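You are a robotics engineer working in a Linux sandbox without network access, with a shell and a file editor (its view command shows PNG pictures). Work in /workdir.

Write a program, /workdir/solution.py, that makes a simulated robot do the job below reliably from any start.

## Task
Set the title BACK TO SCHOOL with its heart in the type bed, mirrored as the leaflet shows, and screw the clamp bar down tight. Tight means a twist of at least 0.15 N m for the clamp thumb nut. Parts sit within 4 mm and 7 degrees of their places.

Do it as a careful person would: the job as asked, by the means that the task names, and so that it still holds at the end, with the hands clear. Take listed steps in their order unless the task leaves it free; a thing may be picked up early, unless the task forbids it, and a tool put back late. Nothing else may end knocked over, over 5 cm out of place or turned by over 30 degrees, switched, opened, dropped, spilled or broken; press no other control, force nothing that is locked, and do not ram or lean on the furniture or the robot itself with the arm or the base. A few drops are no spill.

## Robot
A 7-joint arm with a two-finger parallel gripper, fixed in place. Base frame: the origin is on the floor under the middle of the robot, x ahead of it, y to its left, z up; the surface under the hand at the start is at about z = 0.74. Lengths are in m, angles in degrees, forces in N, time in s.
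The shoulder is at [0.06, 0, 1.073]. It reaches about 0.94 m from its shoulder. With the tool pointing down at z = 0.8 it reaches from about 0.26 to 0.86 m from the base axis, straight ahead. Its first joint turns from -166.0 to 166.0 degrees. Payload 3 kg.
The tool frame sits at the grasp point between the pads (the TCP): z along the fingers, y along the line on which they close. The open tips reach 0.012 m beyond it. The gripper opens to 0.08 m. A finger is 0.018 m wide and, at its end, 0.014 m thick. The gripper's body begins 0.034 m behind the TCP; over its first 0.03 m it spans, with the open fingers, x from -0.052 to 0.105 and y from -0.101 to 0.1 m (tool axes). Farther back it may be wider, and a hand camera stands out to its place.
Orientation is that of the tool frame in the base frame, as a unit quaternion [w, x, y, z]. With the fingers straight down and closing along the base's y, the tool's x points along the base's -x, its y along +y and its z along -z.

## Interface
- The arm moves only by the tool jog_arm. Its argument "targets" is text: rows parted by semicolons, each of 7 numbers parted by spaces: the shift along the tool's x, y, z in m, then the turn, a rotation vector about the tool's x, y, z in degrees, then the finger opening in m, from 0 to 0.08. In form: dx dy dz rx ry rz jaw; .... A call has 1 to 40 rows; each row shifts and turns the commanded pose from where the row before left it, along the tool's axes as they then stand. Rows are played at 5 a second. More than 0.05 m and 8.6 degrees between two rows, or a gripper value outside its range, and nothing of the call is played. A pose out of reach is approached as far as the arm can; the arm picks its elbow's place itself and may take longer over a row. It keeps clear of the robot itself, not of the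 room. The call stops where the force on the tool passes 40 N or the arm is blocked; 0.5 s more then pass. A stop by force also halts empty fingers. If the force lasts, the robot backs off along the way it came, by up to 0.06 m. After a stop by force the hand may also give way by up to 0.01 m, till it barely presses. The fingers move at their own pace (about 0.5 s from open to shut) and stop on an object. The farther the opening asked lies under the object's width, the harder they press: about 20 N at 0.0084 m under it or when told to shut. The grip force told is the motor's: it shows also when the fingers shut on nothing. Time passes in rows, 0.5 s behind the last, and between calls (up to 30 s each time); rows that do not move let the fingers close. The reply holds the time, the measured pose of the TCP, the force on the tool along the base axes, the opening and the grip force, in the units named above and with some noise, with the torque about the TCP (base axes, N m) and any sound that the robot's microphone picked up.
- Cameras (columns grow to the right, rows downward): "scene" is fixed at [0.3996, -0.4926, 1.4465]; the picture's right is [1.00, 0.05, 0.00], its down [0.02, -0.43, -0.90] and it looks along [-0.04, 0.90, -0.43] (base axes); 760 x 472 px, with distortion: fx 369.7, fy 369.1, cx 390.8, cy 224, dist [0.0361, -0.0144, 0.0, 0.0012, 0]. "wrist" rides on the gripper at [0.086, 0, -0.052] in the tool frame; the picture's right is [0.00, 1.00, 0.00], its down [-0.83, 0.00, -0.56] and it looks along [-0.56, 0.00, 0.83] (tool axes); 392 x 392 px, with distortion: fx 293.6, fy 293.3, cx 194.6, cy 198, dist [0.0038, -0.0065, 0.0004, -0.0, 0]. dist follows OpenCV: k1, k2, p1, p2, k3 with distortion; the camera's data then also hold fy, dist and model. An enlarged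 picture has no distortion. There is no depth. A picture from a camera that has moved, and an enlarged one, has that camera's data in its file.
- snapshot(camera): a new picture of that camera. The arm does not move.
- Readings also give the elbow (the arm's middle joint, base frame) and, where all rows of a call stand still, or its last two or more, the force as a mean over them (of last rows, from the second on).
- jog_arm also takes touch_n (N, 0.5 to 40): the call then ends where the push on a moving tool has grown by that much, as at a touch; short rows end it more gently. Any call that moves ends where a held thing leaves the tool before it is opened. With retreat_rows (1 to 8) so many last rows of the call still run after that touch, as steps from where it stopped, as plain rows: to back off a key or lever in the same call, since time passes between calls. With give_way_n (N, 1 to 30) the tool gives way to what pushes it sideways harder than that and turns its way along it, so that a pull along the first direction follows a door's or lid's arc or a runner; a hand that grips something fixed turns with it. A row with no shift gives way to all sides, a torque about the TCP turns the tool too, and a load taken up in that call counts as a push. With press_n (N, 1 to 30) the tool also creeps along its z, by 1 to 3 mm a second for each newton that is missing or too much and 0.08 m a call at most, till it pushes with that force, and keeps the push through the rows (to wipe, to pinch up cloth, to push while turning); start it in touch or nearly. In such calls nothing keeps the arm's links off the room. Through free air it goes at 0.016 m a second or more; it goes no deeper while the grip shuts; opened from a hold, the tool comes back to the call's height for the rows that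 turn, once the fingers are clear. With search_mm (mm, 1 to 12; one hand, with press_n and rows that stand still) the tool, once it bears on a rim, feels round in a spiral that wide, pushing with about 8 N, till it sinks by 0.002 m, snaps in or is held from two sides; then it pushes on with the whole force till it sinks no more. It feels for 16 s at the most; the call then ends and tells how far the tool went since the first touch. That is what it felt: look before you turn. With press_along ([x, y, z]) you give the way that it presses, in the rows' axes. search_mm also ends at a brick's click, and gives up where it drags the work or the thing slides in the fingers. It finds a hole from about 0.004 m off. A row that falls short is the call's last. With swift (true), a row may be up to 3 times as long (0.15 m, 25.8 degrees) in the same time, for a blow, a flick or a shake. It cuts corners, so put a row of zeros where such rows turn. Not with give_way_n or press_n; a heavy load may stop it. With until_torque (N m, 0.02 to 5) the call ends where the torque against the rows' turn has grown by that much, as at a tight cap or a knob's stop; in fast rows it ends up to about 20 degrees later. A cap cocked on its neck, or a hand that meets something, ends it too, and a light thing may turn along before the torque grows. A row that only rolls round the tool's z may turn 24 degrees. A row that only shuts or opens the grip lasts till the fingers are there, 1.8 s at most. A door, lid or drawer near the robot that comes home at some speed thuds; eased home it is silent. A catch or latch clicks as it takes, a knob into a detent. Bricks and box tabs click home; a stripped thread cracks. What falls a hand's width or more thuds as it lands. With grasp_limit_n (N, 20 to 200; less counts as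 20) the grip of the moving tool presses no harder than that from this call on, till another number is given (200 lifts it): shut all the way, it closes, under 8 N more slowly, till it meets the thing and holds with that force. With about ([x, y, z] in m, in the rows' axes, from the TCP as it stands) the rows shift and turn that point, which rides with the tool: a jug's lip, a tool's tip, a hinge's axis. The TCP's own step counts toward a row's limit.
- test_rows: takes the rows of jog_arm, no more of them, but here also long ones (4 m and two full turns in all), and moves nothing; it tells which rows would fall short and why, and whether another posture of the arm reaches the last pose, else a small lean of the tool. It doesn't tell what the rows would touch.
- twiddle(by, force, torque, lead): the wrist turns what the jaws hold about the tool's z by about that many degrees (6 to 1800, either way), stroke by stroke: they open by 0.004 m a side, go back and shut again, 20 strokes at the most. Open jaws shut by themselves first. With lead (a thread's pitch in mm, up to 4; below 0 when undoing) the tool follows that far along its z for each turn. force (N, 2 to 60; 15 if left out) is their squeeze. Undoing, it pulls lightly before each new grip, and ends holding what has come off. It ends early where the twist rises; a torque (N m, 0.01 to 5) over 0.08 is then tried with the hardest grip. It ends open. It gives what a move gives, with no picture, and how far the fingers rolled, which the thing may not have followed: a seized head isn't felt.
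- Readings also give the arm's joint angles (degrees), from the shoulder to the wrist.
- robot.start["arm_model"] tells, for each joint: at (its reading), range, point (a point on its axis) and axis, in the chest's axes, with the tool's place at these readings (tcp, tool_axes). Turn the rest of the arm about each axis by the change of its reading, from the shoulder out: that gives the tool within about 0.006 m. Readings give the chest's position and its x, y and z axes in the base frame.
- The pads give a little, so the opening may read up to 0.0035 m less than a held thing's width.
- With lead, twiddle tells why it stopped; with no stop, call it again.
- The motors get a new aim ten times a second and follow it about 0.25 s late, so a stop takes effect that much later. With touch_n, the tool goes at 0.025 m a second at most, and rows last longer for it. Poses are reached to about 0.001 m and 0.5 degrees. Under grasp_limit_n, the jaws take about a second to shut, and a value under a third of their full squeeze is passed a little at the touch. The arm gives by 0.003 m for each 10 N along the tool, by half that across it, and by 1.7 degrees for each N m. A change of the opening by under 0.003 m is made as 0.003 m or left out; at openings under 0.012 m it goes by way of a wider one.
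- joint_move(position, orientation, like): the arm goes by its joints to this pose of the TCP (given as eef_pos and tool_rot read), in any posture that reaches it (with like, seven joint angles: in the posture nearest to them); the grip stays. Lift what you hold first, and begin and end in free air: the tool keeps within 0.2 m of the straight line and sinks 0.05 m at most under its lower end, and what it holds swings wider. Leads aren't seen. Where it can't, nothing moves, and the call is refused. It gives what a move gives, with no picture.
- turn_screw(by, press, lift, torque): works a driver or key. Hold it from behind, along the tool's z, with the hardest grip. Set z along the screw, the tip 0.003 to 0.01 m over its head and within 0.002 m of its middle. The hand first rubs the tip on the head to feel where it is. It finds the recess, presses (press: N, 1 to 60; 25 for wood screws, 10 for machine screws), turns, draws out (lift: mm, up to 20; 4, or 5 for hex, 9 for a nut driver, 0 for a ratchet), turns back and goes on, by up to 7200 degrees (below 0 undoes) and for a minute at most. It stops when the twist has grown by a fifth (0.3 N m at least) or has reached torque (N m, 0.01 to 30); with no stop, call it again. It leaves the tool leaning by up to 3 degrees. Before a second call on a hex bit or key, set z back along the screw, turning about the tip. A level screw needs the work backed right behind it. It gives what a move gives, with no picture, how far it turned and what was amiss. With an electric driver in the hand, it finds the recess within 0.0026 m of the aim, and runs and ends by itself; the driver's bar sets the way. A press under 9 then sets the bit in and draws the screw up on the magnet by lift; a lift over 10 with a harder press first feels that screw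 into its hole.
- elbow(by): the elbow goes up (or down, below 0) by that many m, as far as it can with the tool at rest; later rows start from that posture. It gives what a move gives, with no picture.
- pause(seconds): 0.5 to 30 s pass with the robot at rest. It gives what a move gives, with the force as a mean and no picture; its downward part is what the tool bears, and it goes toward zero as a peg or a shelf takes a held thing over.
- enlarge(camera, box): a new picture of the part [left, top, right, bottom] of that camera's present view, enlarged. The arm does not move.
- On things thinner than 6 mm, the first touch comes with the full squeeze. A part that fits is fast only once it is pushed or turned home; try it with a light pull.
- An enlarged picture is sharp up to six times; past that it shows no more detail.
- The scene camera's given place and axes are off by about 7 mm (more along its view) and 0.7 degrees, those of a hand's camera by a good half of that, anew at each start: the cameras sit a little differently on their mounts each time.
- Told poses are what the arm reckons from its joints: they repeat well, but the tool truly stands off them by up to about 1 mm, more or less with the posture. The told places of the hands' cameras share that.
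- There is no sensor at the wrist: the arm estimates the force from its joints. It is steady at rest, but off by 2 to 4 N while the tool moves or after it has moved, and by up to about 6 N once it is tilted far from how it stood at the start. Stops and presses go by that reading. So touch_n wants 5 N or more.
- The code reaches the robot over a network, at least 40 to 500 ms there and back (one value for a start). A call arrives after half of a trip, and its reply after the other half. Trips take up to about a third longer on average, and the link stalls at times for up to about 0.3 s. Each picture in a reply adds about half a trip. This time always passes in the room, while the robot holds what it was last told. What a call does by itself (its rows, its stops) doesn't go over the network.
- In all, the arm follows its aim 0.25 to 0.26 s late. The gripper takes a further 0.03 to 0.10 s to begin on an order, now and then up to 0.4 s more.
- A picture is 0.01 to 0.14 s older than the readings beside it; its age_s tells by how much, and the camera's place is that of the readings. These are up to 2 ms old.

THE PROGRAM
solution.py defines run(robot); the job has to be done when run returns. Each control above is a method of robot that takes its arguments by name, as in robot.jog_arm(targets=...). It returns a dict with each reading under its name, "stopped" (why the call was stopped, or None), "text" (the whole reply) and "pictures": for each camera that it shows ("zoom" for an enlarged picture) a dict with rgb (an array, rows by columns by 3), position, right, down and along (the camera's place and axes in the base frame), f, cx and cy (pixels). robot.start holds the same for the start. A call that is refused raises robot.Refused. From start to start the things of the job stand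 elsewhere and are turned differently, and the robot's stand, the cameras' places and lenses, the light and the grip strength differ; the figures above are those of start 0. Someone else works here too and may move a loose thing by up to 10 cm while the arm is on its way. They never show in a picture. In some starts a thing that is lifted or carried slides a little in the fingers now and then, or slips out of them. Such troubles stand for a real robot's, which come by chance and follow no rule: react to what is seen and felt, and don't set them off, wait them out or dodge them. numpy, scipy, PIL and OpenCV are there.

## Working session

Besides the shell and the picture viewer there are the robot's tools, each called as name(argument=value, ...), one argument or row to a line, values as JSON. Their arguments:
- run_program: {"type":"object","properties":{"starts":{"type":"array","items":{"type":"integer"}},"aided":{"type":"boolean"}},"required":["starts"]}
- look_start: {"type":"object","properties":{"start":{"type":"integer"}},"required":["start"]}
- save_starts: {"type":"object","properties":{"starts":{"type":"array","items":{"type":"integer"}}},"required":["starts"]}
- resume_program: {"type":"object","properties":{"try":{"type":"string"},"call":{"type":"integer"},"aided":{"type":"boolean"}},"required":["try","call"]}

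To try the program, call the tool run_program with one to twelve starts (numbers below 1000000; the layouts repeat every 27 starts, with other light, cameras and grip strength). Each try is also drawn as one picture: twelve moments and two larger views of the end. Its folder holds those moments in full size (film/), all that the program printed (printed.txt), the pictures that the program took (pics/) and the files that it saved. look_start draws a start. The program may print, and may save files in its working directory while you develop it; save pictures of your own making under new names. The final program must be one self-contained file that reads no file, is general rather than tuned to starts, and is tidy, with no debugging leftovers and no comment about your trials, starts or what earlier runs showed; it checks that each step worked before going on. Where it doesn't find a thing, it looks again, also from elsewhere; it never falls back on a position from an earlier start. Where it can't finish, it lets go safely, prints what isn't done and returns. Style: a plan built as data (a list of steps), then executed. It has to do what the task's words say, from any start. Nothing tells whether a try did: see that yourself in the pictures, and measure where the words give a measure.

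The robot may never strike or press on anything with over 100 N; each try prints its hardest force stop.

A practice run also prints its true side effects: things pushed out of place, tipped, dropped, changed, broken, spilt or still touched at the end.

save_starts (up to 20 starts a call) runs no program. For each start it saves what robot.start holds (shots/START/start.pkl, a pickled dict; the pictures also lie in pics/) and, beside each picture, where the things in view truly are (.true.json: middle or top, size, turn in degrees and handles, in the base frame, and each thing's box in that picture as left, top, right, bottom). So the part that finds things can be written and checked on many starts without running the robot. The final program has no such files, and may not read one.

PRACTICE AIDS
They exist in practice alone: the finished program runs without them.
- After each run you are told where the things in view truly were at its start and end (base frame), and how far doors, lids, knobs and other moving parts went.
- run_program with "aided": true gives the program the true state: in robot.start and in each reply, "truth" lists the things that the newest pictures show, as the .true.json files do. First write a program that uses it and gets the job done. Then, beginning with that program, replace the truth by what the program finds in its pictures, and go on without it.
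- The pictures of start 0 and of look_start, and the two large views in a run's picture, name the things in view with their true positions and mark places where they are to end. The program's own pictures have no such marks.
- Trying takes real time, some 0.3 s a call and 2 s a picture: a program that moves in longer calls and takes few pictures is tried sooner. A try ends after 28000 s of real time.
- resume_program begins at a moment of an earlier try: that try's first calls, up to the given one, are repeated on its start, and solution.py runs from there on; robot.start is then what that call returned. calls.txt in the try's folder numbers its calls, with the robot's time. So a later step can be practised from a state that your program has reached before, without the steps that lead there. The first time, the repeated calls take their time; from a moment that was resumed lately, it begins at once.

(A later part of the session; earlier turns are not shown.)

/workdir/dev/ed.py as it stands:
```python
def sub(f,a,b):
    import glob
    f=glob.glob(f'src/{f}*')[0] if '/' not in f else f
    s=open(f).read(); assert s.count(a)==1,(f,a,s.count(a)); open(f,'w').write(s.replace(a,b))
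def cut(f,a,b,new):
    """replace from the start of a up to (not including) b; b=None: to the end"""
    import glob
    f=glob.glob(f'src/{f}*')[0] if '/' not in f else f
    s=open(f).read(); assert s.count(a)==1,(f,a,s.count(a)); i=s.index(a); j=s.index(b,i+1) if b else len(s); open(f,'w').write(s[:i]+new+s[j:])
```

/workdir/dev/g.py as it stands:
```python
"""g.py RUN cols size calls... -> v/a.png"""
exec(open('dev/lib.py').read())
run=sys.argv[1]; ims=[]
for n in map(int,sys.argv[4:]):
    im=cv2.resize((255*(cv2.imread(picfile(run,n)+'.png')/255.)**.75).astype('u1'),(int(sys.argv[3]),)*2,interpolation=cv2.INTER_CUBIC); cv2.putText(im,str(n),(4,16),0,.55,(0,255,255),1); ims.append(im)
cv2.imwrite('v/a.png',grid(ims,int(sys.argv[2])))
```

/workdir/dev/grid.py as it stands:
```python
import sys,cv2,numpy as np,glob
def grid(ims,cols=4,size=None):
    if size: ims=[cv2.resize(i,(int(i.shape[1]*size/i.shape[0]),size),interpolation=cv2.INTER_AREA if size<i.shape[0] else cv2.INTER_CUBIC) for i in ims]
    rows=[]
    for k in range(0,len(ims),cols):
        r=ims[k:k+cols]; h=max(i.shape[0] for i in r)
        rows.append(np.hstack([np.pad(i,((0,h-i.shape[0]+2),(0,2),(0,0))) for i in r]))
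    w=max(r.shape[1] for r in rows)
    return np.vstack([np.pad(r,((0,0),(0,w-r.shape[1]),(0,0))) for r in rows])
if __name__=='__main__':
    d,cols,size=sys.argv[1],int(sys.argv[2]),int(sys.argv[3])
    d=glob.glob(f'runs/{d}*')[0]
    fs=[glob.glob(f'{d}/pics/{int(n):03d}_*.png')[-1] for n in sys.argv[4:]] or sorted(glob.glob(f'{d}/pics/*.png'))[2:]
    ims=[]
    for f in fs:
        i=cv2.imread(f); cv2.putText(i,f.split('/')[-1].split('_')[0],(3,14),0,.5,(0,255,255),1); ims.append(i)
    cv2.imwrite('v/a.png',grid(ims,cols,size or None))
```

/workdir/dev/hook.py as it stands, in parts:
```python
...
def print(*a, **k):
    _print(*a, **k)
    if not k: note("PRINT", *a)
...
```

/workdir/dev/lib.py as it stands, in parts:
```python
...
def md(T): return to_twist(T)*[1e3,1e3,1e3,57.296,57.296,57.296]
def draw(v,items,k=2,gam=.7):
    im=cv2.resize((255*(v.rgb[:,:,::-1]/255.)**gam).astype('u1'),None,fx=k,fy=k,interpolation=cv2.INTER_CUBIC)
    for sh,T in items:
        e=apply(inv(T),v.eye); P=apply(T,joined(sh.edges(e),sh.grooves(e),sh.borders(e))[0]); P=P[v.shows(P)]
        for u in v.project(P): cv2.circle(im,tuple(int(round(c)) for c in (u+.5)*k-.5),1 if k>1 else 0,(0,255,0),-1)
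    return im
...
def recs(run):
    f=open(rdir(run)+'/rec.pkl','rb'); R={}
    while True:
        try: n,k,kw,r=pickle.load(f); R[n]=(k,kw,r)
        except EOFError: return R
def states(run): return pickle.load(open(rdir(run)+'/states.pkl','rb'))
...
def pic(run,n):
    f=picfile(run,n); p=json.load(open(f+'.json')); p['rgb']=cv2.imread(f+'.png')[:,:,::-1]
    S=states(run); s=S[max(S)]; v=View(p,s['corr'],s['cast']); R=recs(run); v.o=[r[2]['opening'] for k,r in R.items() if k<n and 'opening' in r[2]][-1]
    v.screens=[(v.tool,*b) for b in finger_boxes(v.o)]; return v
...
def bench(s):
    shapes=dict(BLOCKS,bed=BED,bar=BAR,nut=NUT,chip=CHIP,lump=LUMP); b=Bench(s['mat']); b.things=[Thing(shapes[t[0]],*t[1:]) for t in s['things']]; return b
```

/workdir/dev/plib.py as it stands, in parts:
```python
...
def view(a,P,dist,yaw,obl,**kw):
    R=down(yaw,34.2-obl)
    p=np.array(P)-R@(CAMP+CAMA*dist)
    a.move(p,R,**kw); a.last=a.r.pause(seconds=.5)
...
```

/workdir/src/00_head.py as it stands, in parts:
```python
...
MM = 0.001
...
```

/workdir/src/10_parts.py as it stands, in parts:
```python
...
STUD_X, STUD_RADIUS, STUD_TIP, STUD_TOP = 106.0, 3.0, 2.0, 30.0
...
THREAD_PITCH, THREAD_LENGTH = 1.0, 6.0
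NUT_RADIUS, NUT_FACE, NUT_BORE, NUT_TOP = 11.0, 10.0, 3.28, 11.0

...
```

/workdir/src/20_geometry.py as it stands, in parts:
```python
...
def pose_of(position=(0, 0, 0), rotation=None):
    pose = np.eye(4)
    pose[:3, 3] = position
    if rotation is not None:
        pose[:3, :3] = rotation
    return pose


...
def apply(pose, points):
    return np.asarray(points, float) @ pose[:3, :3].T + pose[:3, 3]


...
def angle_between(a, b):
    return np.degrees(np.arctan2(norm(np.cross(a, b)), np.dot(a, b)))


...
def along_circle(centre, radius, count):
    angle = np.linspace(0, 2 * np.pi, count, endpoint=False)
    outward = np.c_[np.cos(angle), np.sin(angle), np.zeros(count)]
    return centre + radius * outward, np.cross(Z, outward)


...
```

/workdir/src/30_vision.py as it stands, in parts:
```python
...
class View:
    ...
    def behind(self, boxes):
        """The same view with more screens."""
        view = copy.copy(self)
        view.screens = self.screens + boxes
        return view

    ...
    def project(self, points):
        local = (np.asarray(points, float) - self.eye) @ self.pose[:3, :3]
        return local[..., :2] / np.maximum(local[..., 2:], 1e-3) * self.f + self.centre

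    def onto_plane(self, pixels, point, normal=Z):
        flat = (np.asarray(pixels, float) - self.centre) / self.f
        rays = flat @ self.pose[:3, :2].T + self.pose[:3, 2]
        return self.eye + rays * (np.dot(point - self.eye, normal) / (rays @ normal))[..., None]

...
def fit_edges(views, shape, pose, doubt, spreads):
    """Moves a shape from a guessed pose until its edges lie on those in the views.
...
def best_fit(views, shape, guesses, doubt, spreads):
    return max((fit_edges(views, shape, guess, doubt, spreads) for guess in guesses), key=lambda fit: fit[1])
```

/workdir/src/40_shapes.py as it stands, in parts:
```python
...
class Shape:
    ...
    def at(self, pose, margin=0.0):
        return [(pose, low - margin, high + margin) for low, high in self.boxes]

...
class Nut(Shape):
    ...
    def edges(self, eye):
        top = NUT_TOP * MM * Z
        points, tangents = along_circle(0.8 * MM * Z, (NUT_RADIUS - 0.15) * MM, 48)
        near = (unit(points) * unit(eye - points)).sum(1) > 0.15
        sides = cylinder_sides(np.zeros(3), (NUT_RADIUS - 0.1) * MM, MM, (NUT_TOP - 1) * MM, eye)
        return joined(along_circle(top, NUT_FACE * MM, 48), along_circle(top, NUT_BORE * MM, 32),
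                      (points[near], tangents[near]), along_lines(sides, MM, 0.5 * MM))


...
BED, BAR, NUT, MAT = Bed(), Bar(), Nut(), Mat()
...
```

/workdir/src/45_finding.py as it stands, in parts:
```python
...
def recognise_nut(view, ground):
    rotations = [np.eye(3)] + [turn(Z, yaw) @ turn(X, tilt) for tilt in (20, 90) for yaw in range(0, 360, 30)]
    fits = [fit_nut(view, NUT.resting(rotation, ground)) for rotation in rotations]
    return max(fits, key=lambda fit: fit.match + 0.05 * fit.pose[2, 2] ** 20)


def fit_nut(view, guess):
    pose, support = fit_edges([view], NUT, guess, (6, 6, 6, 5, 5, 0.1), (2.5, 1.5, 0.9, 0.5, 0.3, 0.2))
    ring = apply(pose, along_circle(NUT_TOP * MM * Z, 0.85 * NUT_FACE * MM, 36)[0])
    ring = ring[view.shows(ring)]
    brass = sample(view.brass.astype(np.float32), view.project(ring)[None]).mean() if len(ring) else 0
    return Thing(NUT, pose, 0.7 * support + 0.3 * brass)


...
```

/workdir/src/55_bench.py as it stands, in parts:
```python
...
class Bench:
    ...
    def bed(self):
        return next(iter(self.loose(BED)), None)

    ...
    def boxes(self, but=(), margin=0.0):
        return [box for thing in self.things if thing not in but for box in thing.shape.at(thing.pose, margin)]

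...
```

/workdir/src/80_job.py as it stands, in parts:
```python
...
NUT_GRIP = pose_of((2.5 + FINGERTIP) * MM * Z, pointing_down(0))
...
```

View /workdir/runs/022_start0/film.png

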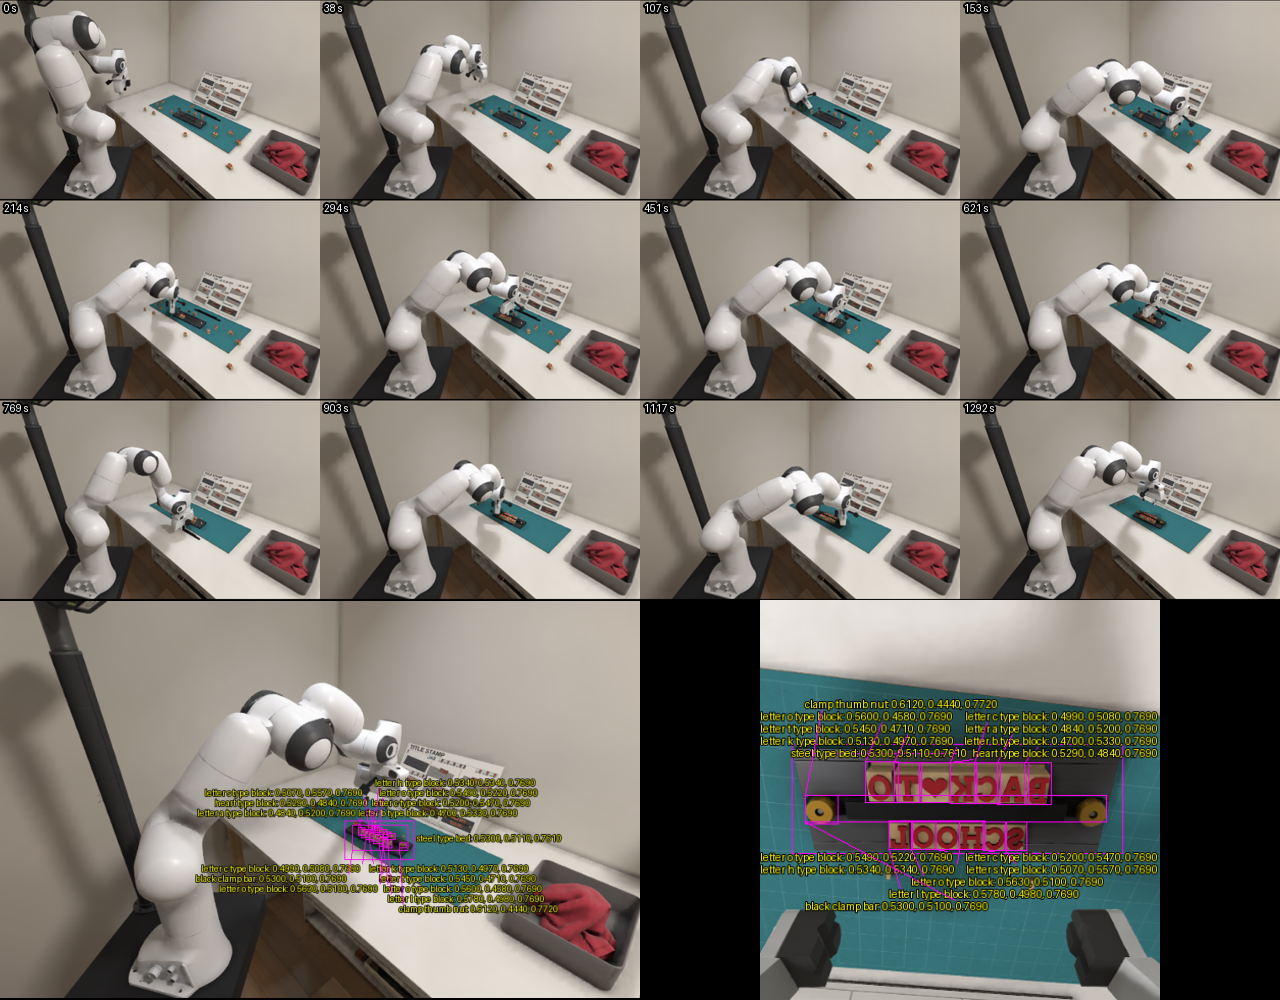

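```bash
cd /workdir && grep -E "study|steel" runs/022_start0/notes.txt | tail -8 | cut -c1-130; python3 - <<'E'
exec(open('dev/lib.py').read())
R=recs('022_start0')
for n in (473,479,493,502,524,534):
    k,kw,r=R[n]
    for t in r.get('truth',[]):
        if ('bar' if n<510 else 'nut') in t['name']: print(n,t['centre'],t['yaw'],t['tilt'],t['foot_top_z'],[R[j][2]['eef_pos'] for j in range(n-3,n) if 'eef_pos' in R[j][2]][-1:])
for n in range(463,472): print(n,R[n][0],*(R[n][2].get(x) for x in ('eef_pos','ft_force','stopped')))
E
python3 dev/g.py 022_start0 4 450 479 502 524 534 607 608 626 635
```

```text
#687 steel bed [0.62, 0.58] bed@[530.1 511.3 758.6] yaw 141.1 tilt 0.5 m 0.62
#690 study bed@[530.1 511.1 760.3] yaw 140.9 tilt 0.2 m 0.83 [-0.21  0.12  1.68 -0.2   0.23 -0.17]
#701 steel bed [0.62] bed@[528.8 517.4 749. ] yaw -39.2 tilt 1.9 m 0.62
#704 study bed@[529.  513.7 756.3] yaw -39.1 tilt 1.6 m 0.77 [ 2.44 -2.58  7.45 -0.28 -0.07  0.16]
#715 steel bed [0.64] bed@[530.9 510.5 759.7] yaw 141.5 tilt 1.6 m 0.64
#719 study bed@[530.8 510.6 760.3] yaw 141.1 tilt 0.8 m 0.79 [ 0.03 -0.03  0.66 -0.16  0.77 -0.39]
#731 steel bed [0.61] bed@[530.7 510.6 758.7] yaw 141.4 tilt 1.3 m 0.61
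#734 study bed@[530.4 511.  760.6] yaw 140.9 tilt 0.3 m 0.82 [ 0.27 -0.17  1.85 -0.42  0.89 -0.44]
473 [0.656, 0.564, 0.752] 136.0 0 [0.746, 0.759] [[0.6305, 0.543, 0.8919]]
479 [0.656, 0.564, 0.752] 136.0 0 [0.746, 0.759] [[0.6326, 0.572, 0.825]]
493 [0.494, 0.383, 0.746] 137.0 0 [0.74, 0.753] [[0.477, 0.3977, 0.8179]]
502 [0.551, 0.526, 0.799] -39.0 0 [0.792, 0.805] [[0.5686, 0.5111, 0.8115]]
524 [0.542, 0.622, 0.751] 139.0 0 [0.746, 0.757] [[0.5273, 0.6059, 0.9002]]
534 [0.448, 0.576, 0.804] -123.0 16 [0.795, 0.812] [[0.4464, 0.5771, 0.8161]]
463 jog_arm [0.6749, 0.5853, 0.805] [-0.3, -0.4, 0.0] None
464 jog_arm [0.6826, 0.5933, 0.7881] [-0.3, -0.7, -0.6] None
465 jog_arm [0.6945, 0.606, 0.7646] [0.3, -0.8, -0.8] None
466 jog_arm [0.6648, 0.5742, 0.7669] [2.4, 2.8, 3.9] None
467 jog_arm [0.6684, 0.5779, 0.7638] [-0.6, -1.2, -1.3] None
468 jog_arm [0.6685, 0.5779, 0.764] [-0.7, -1.2, -1.2] None
469 jog_arm [0.6608, 0.5702, 0.7805] [0.8, 0.8, -2.4] None
470 jog_arm [0.6471, 0.5552, 0.8097] [1.5, 0.1, -1.5] None
471 test_rows None None None
```

View /workdir/v/a.png

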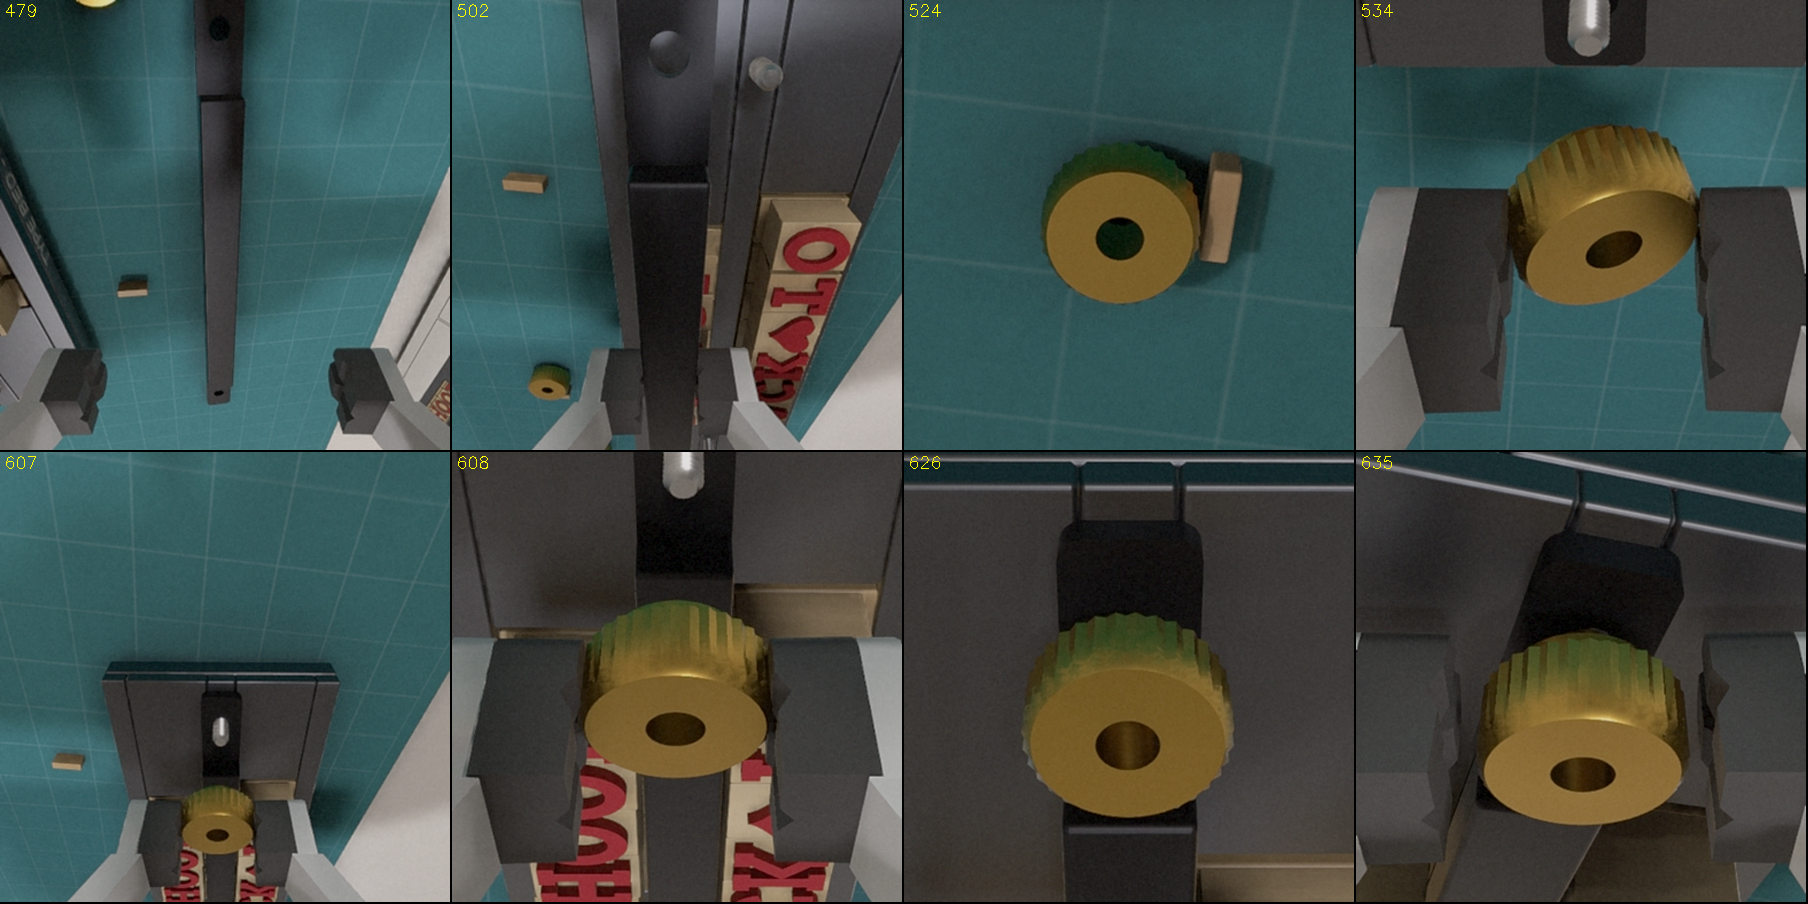

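```bash
cd /workdir && cat > dev/t14.py <<'E'
exec(open('dev/lib.py').read())
for run in ('022_start0','023_start17'):
    R=recs(run); print(run,{l for r in R.values() for l in r[2].get('text','').split('\n') if 'sound' in l or 'heard' in l or 'crack' in l})
def fit_nut2(view,guess):
    doubt=(6,6,6,5,5,.1)
    pose,_=fit_edges([view],NUT,guess,doubt,(2.5,1.5,.9,.5))
    ray=apply(pose,NUT_TOP*MM*Z)-view.eye
    guesses=[pose]+[pose_of(view.eye+k*ray,guess[:3,:3])@pose_of(-NUT_TOP*MM*Z) for k in (1,1.03,1.06,1.09)]
    return best_fit([view],NUT,guesses,doubt,(.3,.2,.2))
for run,k,cases in (('022_start0',20,((552,1),(607,-1))),('023_start17',20,((531,1),(586,-1)))):
    for n,side in cases:
        b=bench(states(run)[k]); v=pic(run,n); v=v.behind(b.boxes([b.bed]+[t for t in b.things if t.shape is NUT],1.5*MM)+NUT.at(v.tool@inv(NUT_GRIP),2*MM))
        T,s=fit_edges([v],BED,b.bed.pose,(3,3,2,.05,.05,1),(1.5,.9,.5,.3,.2))
        c=v.project(apply(T,[side*STUD_X*MM,0,27*MM])).round().astype(int); w=copy.copy(v); w.smooth=cv2.resize(v.rgb[c[1]-24:c[1]+24,c[0]-24:c[0]+24].astype('f4'),None,fx=3,fy=3,interpolation=cv2.INTER_CUBIC); w.f=v.f*3; w.centre=(v.centre-(c-24)+.5)*3-.5; w.size=np.array([144,144])
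        T2,s2=fit_edges([w],BED,T,(2,2,.01,.001,.001,.001),(1,.6,.3,.2))
        print(run,n,'z',T[2,3].round(4),md(inv(T)@T2)[:3],round(s2,2),'stud top z',apply(T,[side*STUD_X*MM,0,30*MM])[2].round(4))
for run,cases in (('022_start0',((561,1),(565,1),(574,1),(581,1),(588,1),(622,-1),(626,-1),(635,-1),(642,-1),(649,-1))),('023_start17',((540,1),(553,1),(560,1),(567,1),(596,-1),(600,-1),(616,-1),(623,-1)))):
    for n,side in cases:
        b=bench(states(run)[21 if side>0 else 23]); v=pic(run,n); seat=b.bed.pose@pose_of(np.array([side*STUD_X,0,20.5])*MM)
        T,s=max((fit_nut2(v,seat@pose_of(r*MM*Z)) for r in (0,3,6)),key=lambda f:f[1]); print(n,md(inv(seat)@T),round(s,2))
E
python3 dev/t14.py
```

```text
022_start0 set()
023_start17 set()
022_start0 552 z 0.7457 [ 0.25 -0.06  0.  ] 0.75 stud top z 0.7758
022_start0 607 z 0.7459 [-1.05 -0.01  0.  ] 0.82 stud top z 0.7759
023_start17 531 z 0.746 [1.09 0.13 0.  ] 0.75 stud top z 0.776
023_start17 586 z 0.746 [-0.34  0.14  0.  ] 0.78 stud top z 0.776
561 [-0.54 -0.91  7.33  0.53  0.01  0.  ] 0.8
565 [-0.09 -1.22  6.73 -0.14 -0.36  0.  ] 0.8
574 [ 0.18 -0.92  4.29  0.21  0.11 -0.  ] 0.77
581 [ 7.1   1.21 -1.94  0.72 -3.17 -0.01] 0.7
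588 [-1.15 -0.42  1.13 -0.06  0.55 -0.  ] 0.81
622 [ 2.17 -2.71  2.31 -2.4  -3.83 -0.01] 0.78
626 [-1.64  0.    6.55  0.21 -0.35  0.  ] 0.79
635 [ 6.86  2.08 -0.61  1.52 -3.51  0.02] 0.71
642 [ 7.29  1.76 -3.15  0.1  -4.08 -0.01] 0.69
649 [-1.67 -0.17  0.5  -0.19 -0.01 -0.01] 0.79
540 [-1.49  2.27  3.06  2.46  3.84 -0.01] 0.81
553 [-7.   -1.56 -0.54 -0.72  4.51 -0.02] 0.69
560 [-1.18 -0.11  0.31  0.24  1.89 -0.03] 0.72
567 [ 1.36  0.2   0.32  0.44  0.36 -0.  ] 0.76
596 [-3.17  2.62  2.7   1.89  4.77 -0.  ] 0.8
600 [-3.12  0.76  3.26 -0.3   4.42 -0.  ] 0.77
616 [-8.38 -1.72 -3.26 -1.33  4.16 -0.  ] 0.68
623 [ 1.09  0.31  1.04 -0.03 -0.51  0.  ] 0.75
```

```bash
cd /workdir && cat > dev/t15.py <<'E'
exec(open('dev/lib.py').read())
ims=[]
for run,n,side,h in (('022_start0',635,-1,4.3),('022_start0',622,-1,6.5),('023_start17',616,-1,2.2)):
    b=bench(states(run)[21 if side>0 else 23]); v=pic(run,n); seat=b.bed.pose@pose_of(np.array([side*STUD_X,0,20.5])*MM)
    t=max((fit_nut(v,seat@pose_of(r*MM*Z)) for r in (0,3,6)),key=lambda f:f.match)
    top=apply(t.pose,NUT_TOP*MM*Z); p=v.onto_plane(v.project(top),apply(seat,(h+NUT_TOP)*MM*Z)); T=pose_of(p-NUT_TOP*MM*Z)
    ims+=[draw(v,[(NUT,t.pose)],3)[330:1030,230:930],draw(v,[(NUT,T)],3)[330:1030,230:930]]
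cv2.imwrite('v/a.png',grid([cv2.resize(i,(600,600),interpolation=cv2.INTER_AREA) for i in ims[::2]+ims[1::2]],3))
E
python3 dev/t15.py
```

```text
(no output)
```

View /workdir/v/a.png

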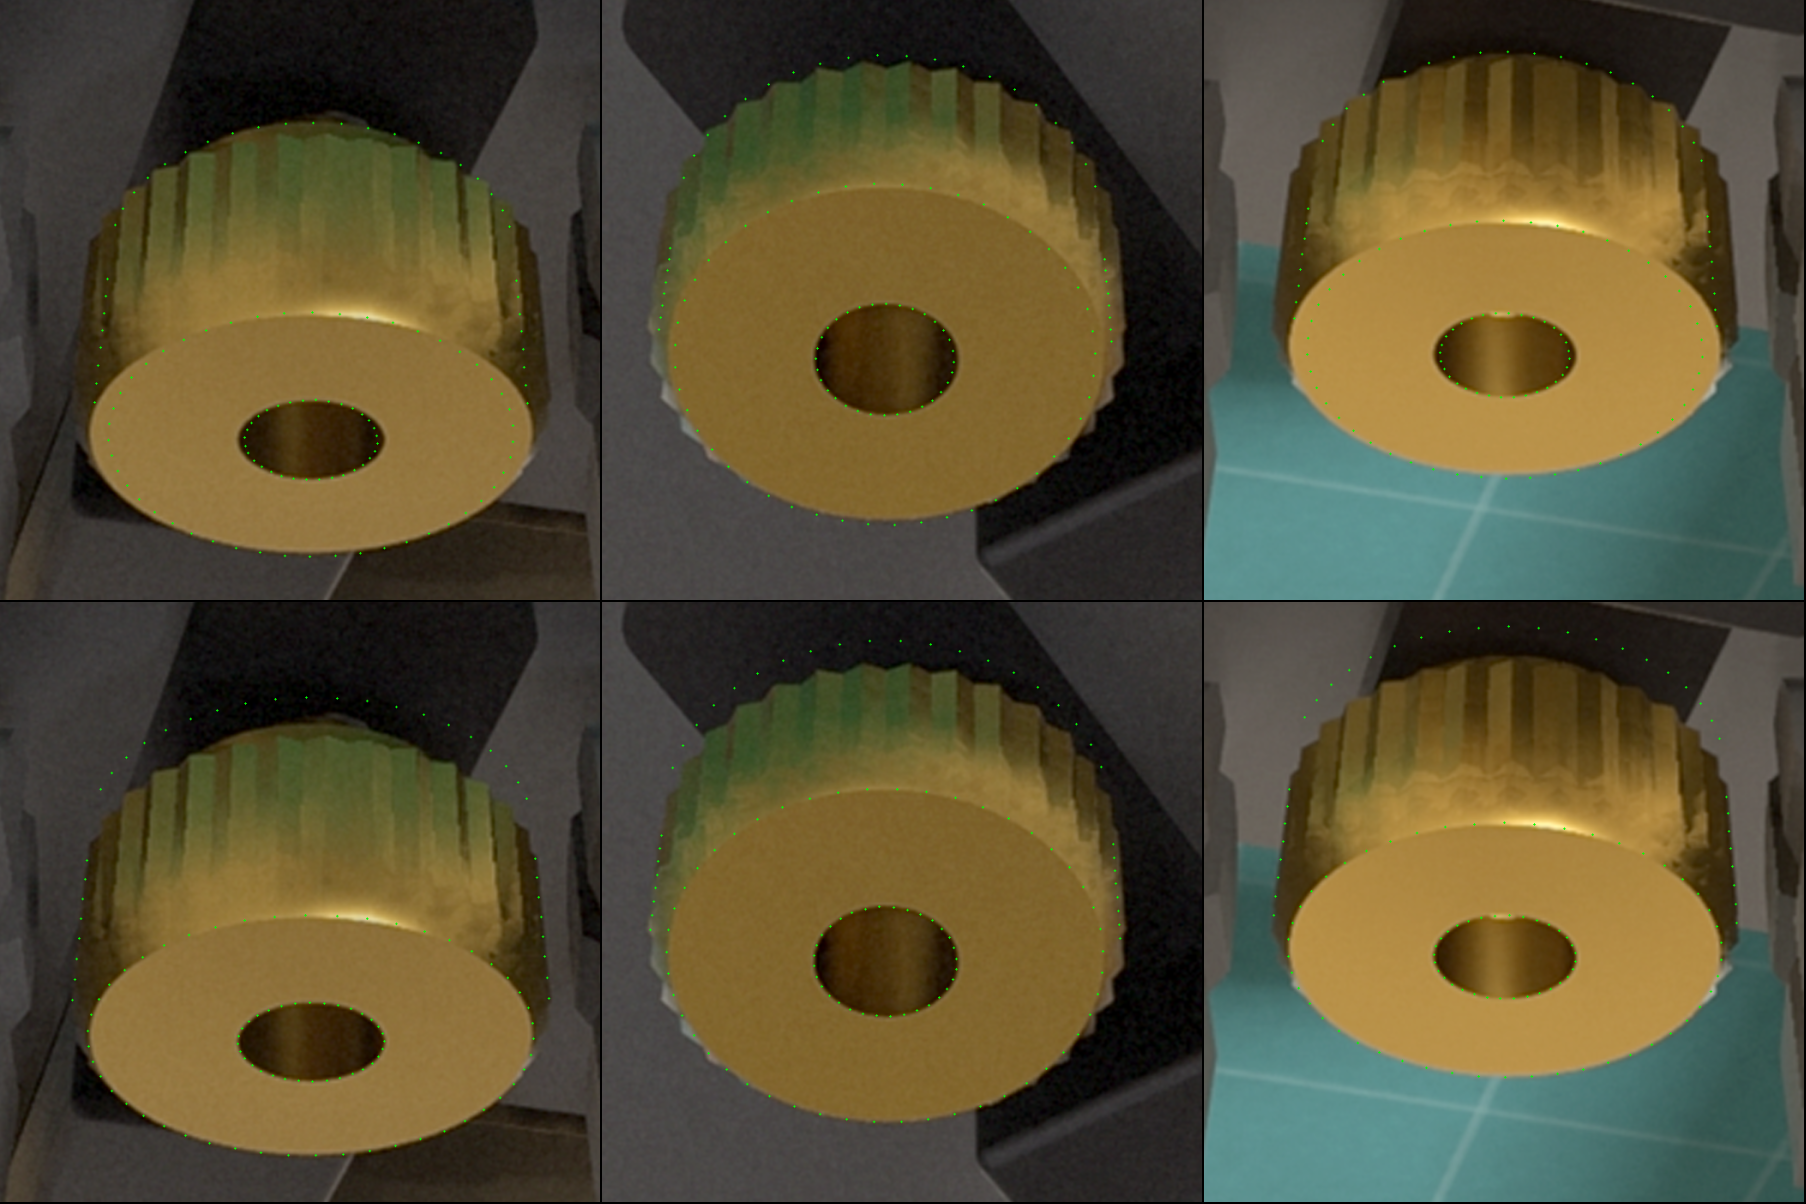

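```bash
cd /workdir && python3 - <<'E'
exec(open('dev/ed.py').read())
sub('10','NUT_RADIUS, NUT_FACE, NUT_BORE, NUT_TOP = 11.0, 10.0, 3.28, 11.0','NUT_RADIUS, NUT_FACE, NUT_BORE, NUT_COLLAR, NUT_TOP = 11.0, 10.0, 3.28, 3.0, 11.0')
sub('40','along_circle(0.8 * MM * Z, (NUT_RADIUS - 0.15) * MM, 48)','along_circle(NUT_COLLAR * MM * Z, (NUT_RADIUS - 0.25) * MM, 48)')
sub('40','(NUT_RADIUS - 0.1) * MM, MM, (NUT_TOP - 1)','(NUT_RADIUS - 0.1) * MM, NUT_COLLAR * MM, (NUT_TOP - 1)')
E
cat > dev/t14.py <<'E'
exec(open('dev/lib.py').read())
for run,cases in (('022_start0',((561,1),(565,1),(574,1),(581,1),(588,1),(622,-1),(626,-1),(635,-1),(642,-1),(649,-1))),('023_start17',((540,1),(553,1),(560,1),(567,1),(596,-1),(600,-1),(616,-1),(623,-1)))):
    for n,side in cases:
        b=bench(states(run)[21 if side>0 else 23]); v=pic(run,n); seat=b.bed.pose@pose_of(np.array([side*STUD_X,0,20.5])*MM)
        t=max((fit_nut(v,seat@pose_of(r*MM*Z)) for r in (0,3,6)),key=lambda f:f.match); print(n,md(inv(seat)@t.pose),round(t.match,2))
for run,n,p in (('022_start0',524,(.542,.622)),('023_start17',522,(.766,-.034)),('023_start17',578,(.774,.036))):
    t=recognise_nut(pic(run,n),np.r_[p,.746]); print(n,t.middle*1e3,angle_between(t.pose[:3,2],Z),t.match)
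for run,n in (('022_start0',553),('022_start0',608),('023_start17',532),('023_start17',587)):
    v=pic(run,n); T,s=fit_edges([v],NUT,v.tool@inv(NUT_GRIP),(4,1,4,1,6,1),(1.5,.9,.5,.3,.2,.12)); print(n,md(NUT_GRIP@inv(v.tool)@T),s)
E
python3 dev/t14.py
```

```text
561 [-0.56 -0.92  7.34  0.46  0.   -0.  ] 0.91
565 [-0.39 -1.2   6.99 -0.06 -0.04  0.  ] 0.91
574 [-1.   -1.23  4.86  0.07  0.49  0.  ] 0.91
581 [-1.02 -0.87  2.44 -0.01  0.42 -0.  ] 0.91
588 [-1.01 -0.38  1.06 -0.01  0.4  -0.  ] 0.92
622 [-2.2   0.37  7.35  0.69  0.15  0.  ] 0.91
626 [-2.33 -0.03  7.18  0.11  0.29 -0.  ] 0.91
635 [-2.75 -0.62  4.36 -0.04  0.39  0.  ] 0.91
642 [-2.37 -0.67  2.09 -0.11  0.29 -0.  ] 0.91
649 [-2.55 -0.38  0.97 -0.09  0.3  -0.  ] 0.91
540 [ 1.91 -0.19  7.27 -0.55 -0.21  0.  ] 0.92
553 [ 2.27  0.55  4.83 -0.04 -0.18  0.  ] 0.91
560 [ 2.38  0.51  2.42 -0.01 -0.38  0.  ] 0.92
567 [ 2.44  0.33  0.94  0.05 -0.3   0.  ] 0.92
596 [ 0.74  0.08  7.36 -0.39 -0.17  0.  ] 0.91
600 [ 0.87  0.69  7.1  -0.01 -0.16  0.  ] 0.91
616 [ 1.17  0.67  2.4  -0.03 -0.37 -0.  ] 0.92
623 [ 1.1   0.31  1.05 -0.04 -0.41  0.  ] 0.91
524 [541.73 621.33 753.05] 0.9812032100316291 0.91764146
522 [764.32 -33.77 752.51] 0.6001344302000315 0.89286065
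578 [774.84  35.31 752.25] 0.8313729011772794 0.906354
553 [-0.66 -0.06  0.63  0.04  0.64  0.  ] 0.8500877468316392
608 [-1.23 -0.02 -0.04  0.22  0.7   0.  ] 0.8515989705599479
532 [-1.79  0.08  0.1   0.19  0.38  0.  ] 0.8607276823417994
587 [-0.48  0.06  0.84  0.24  0.22  0.  ] 0.8655378927751467
```

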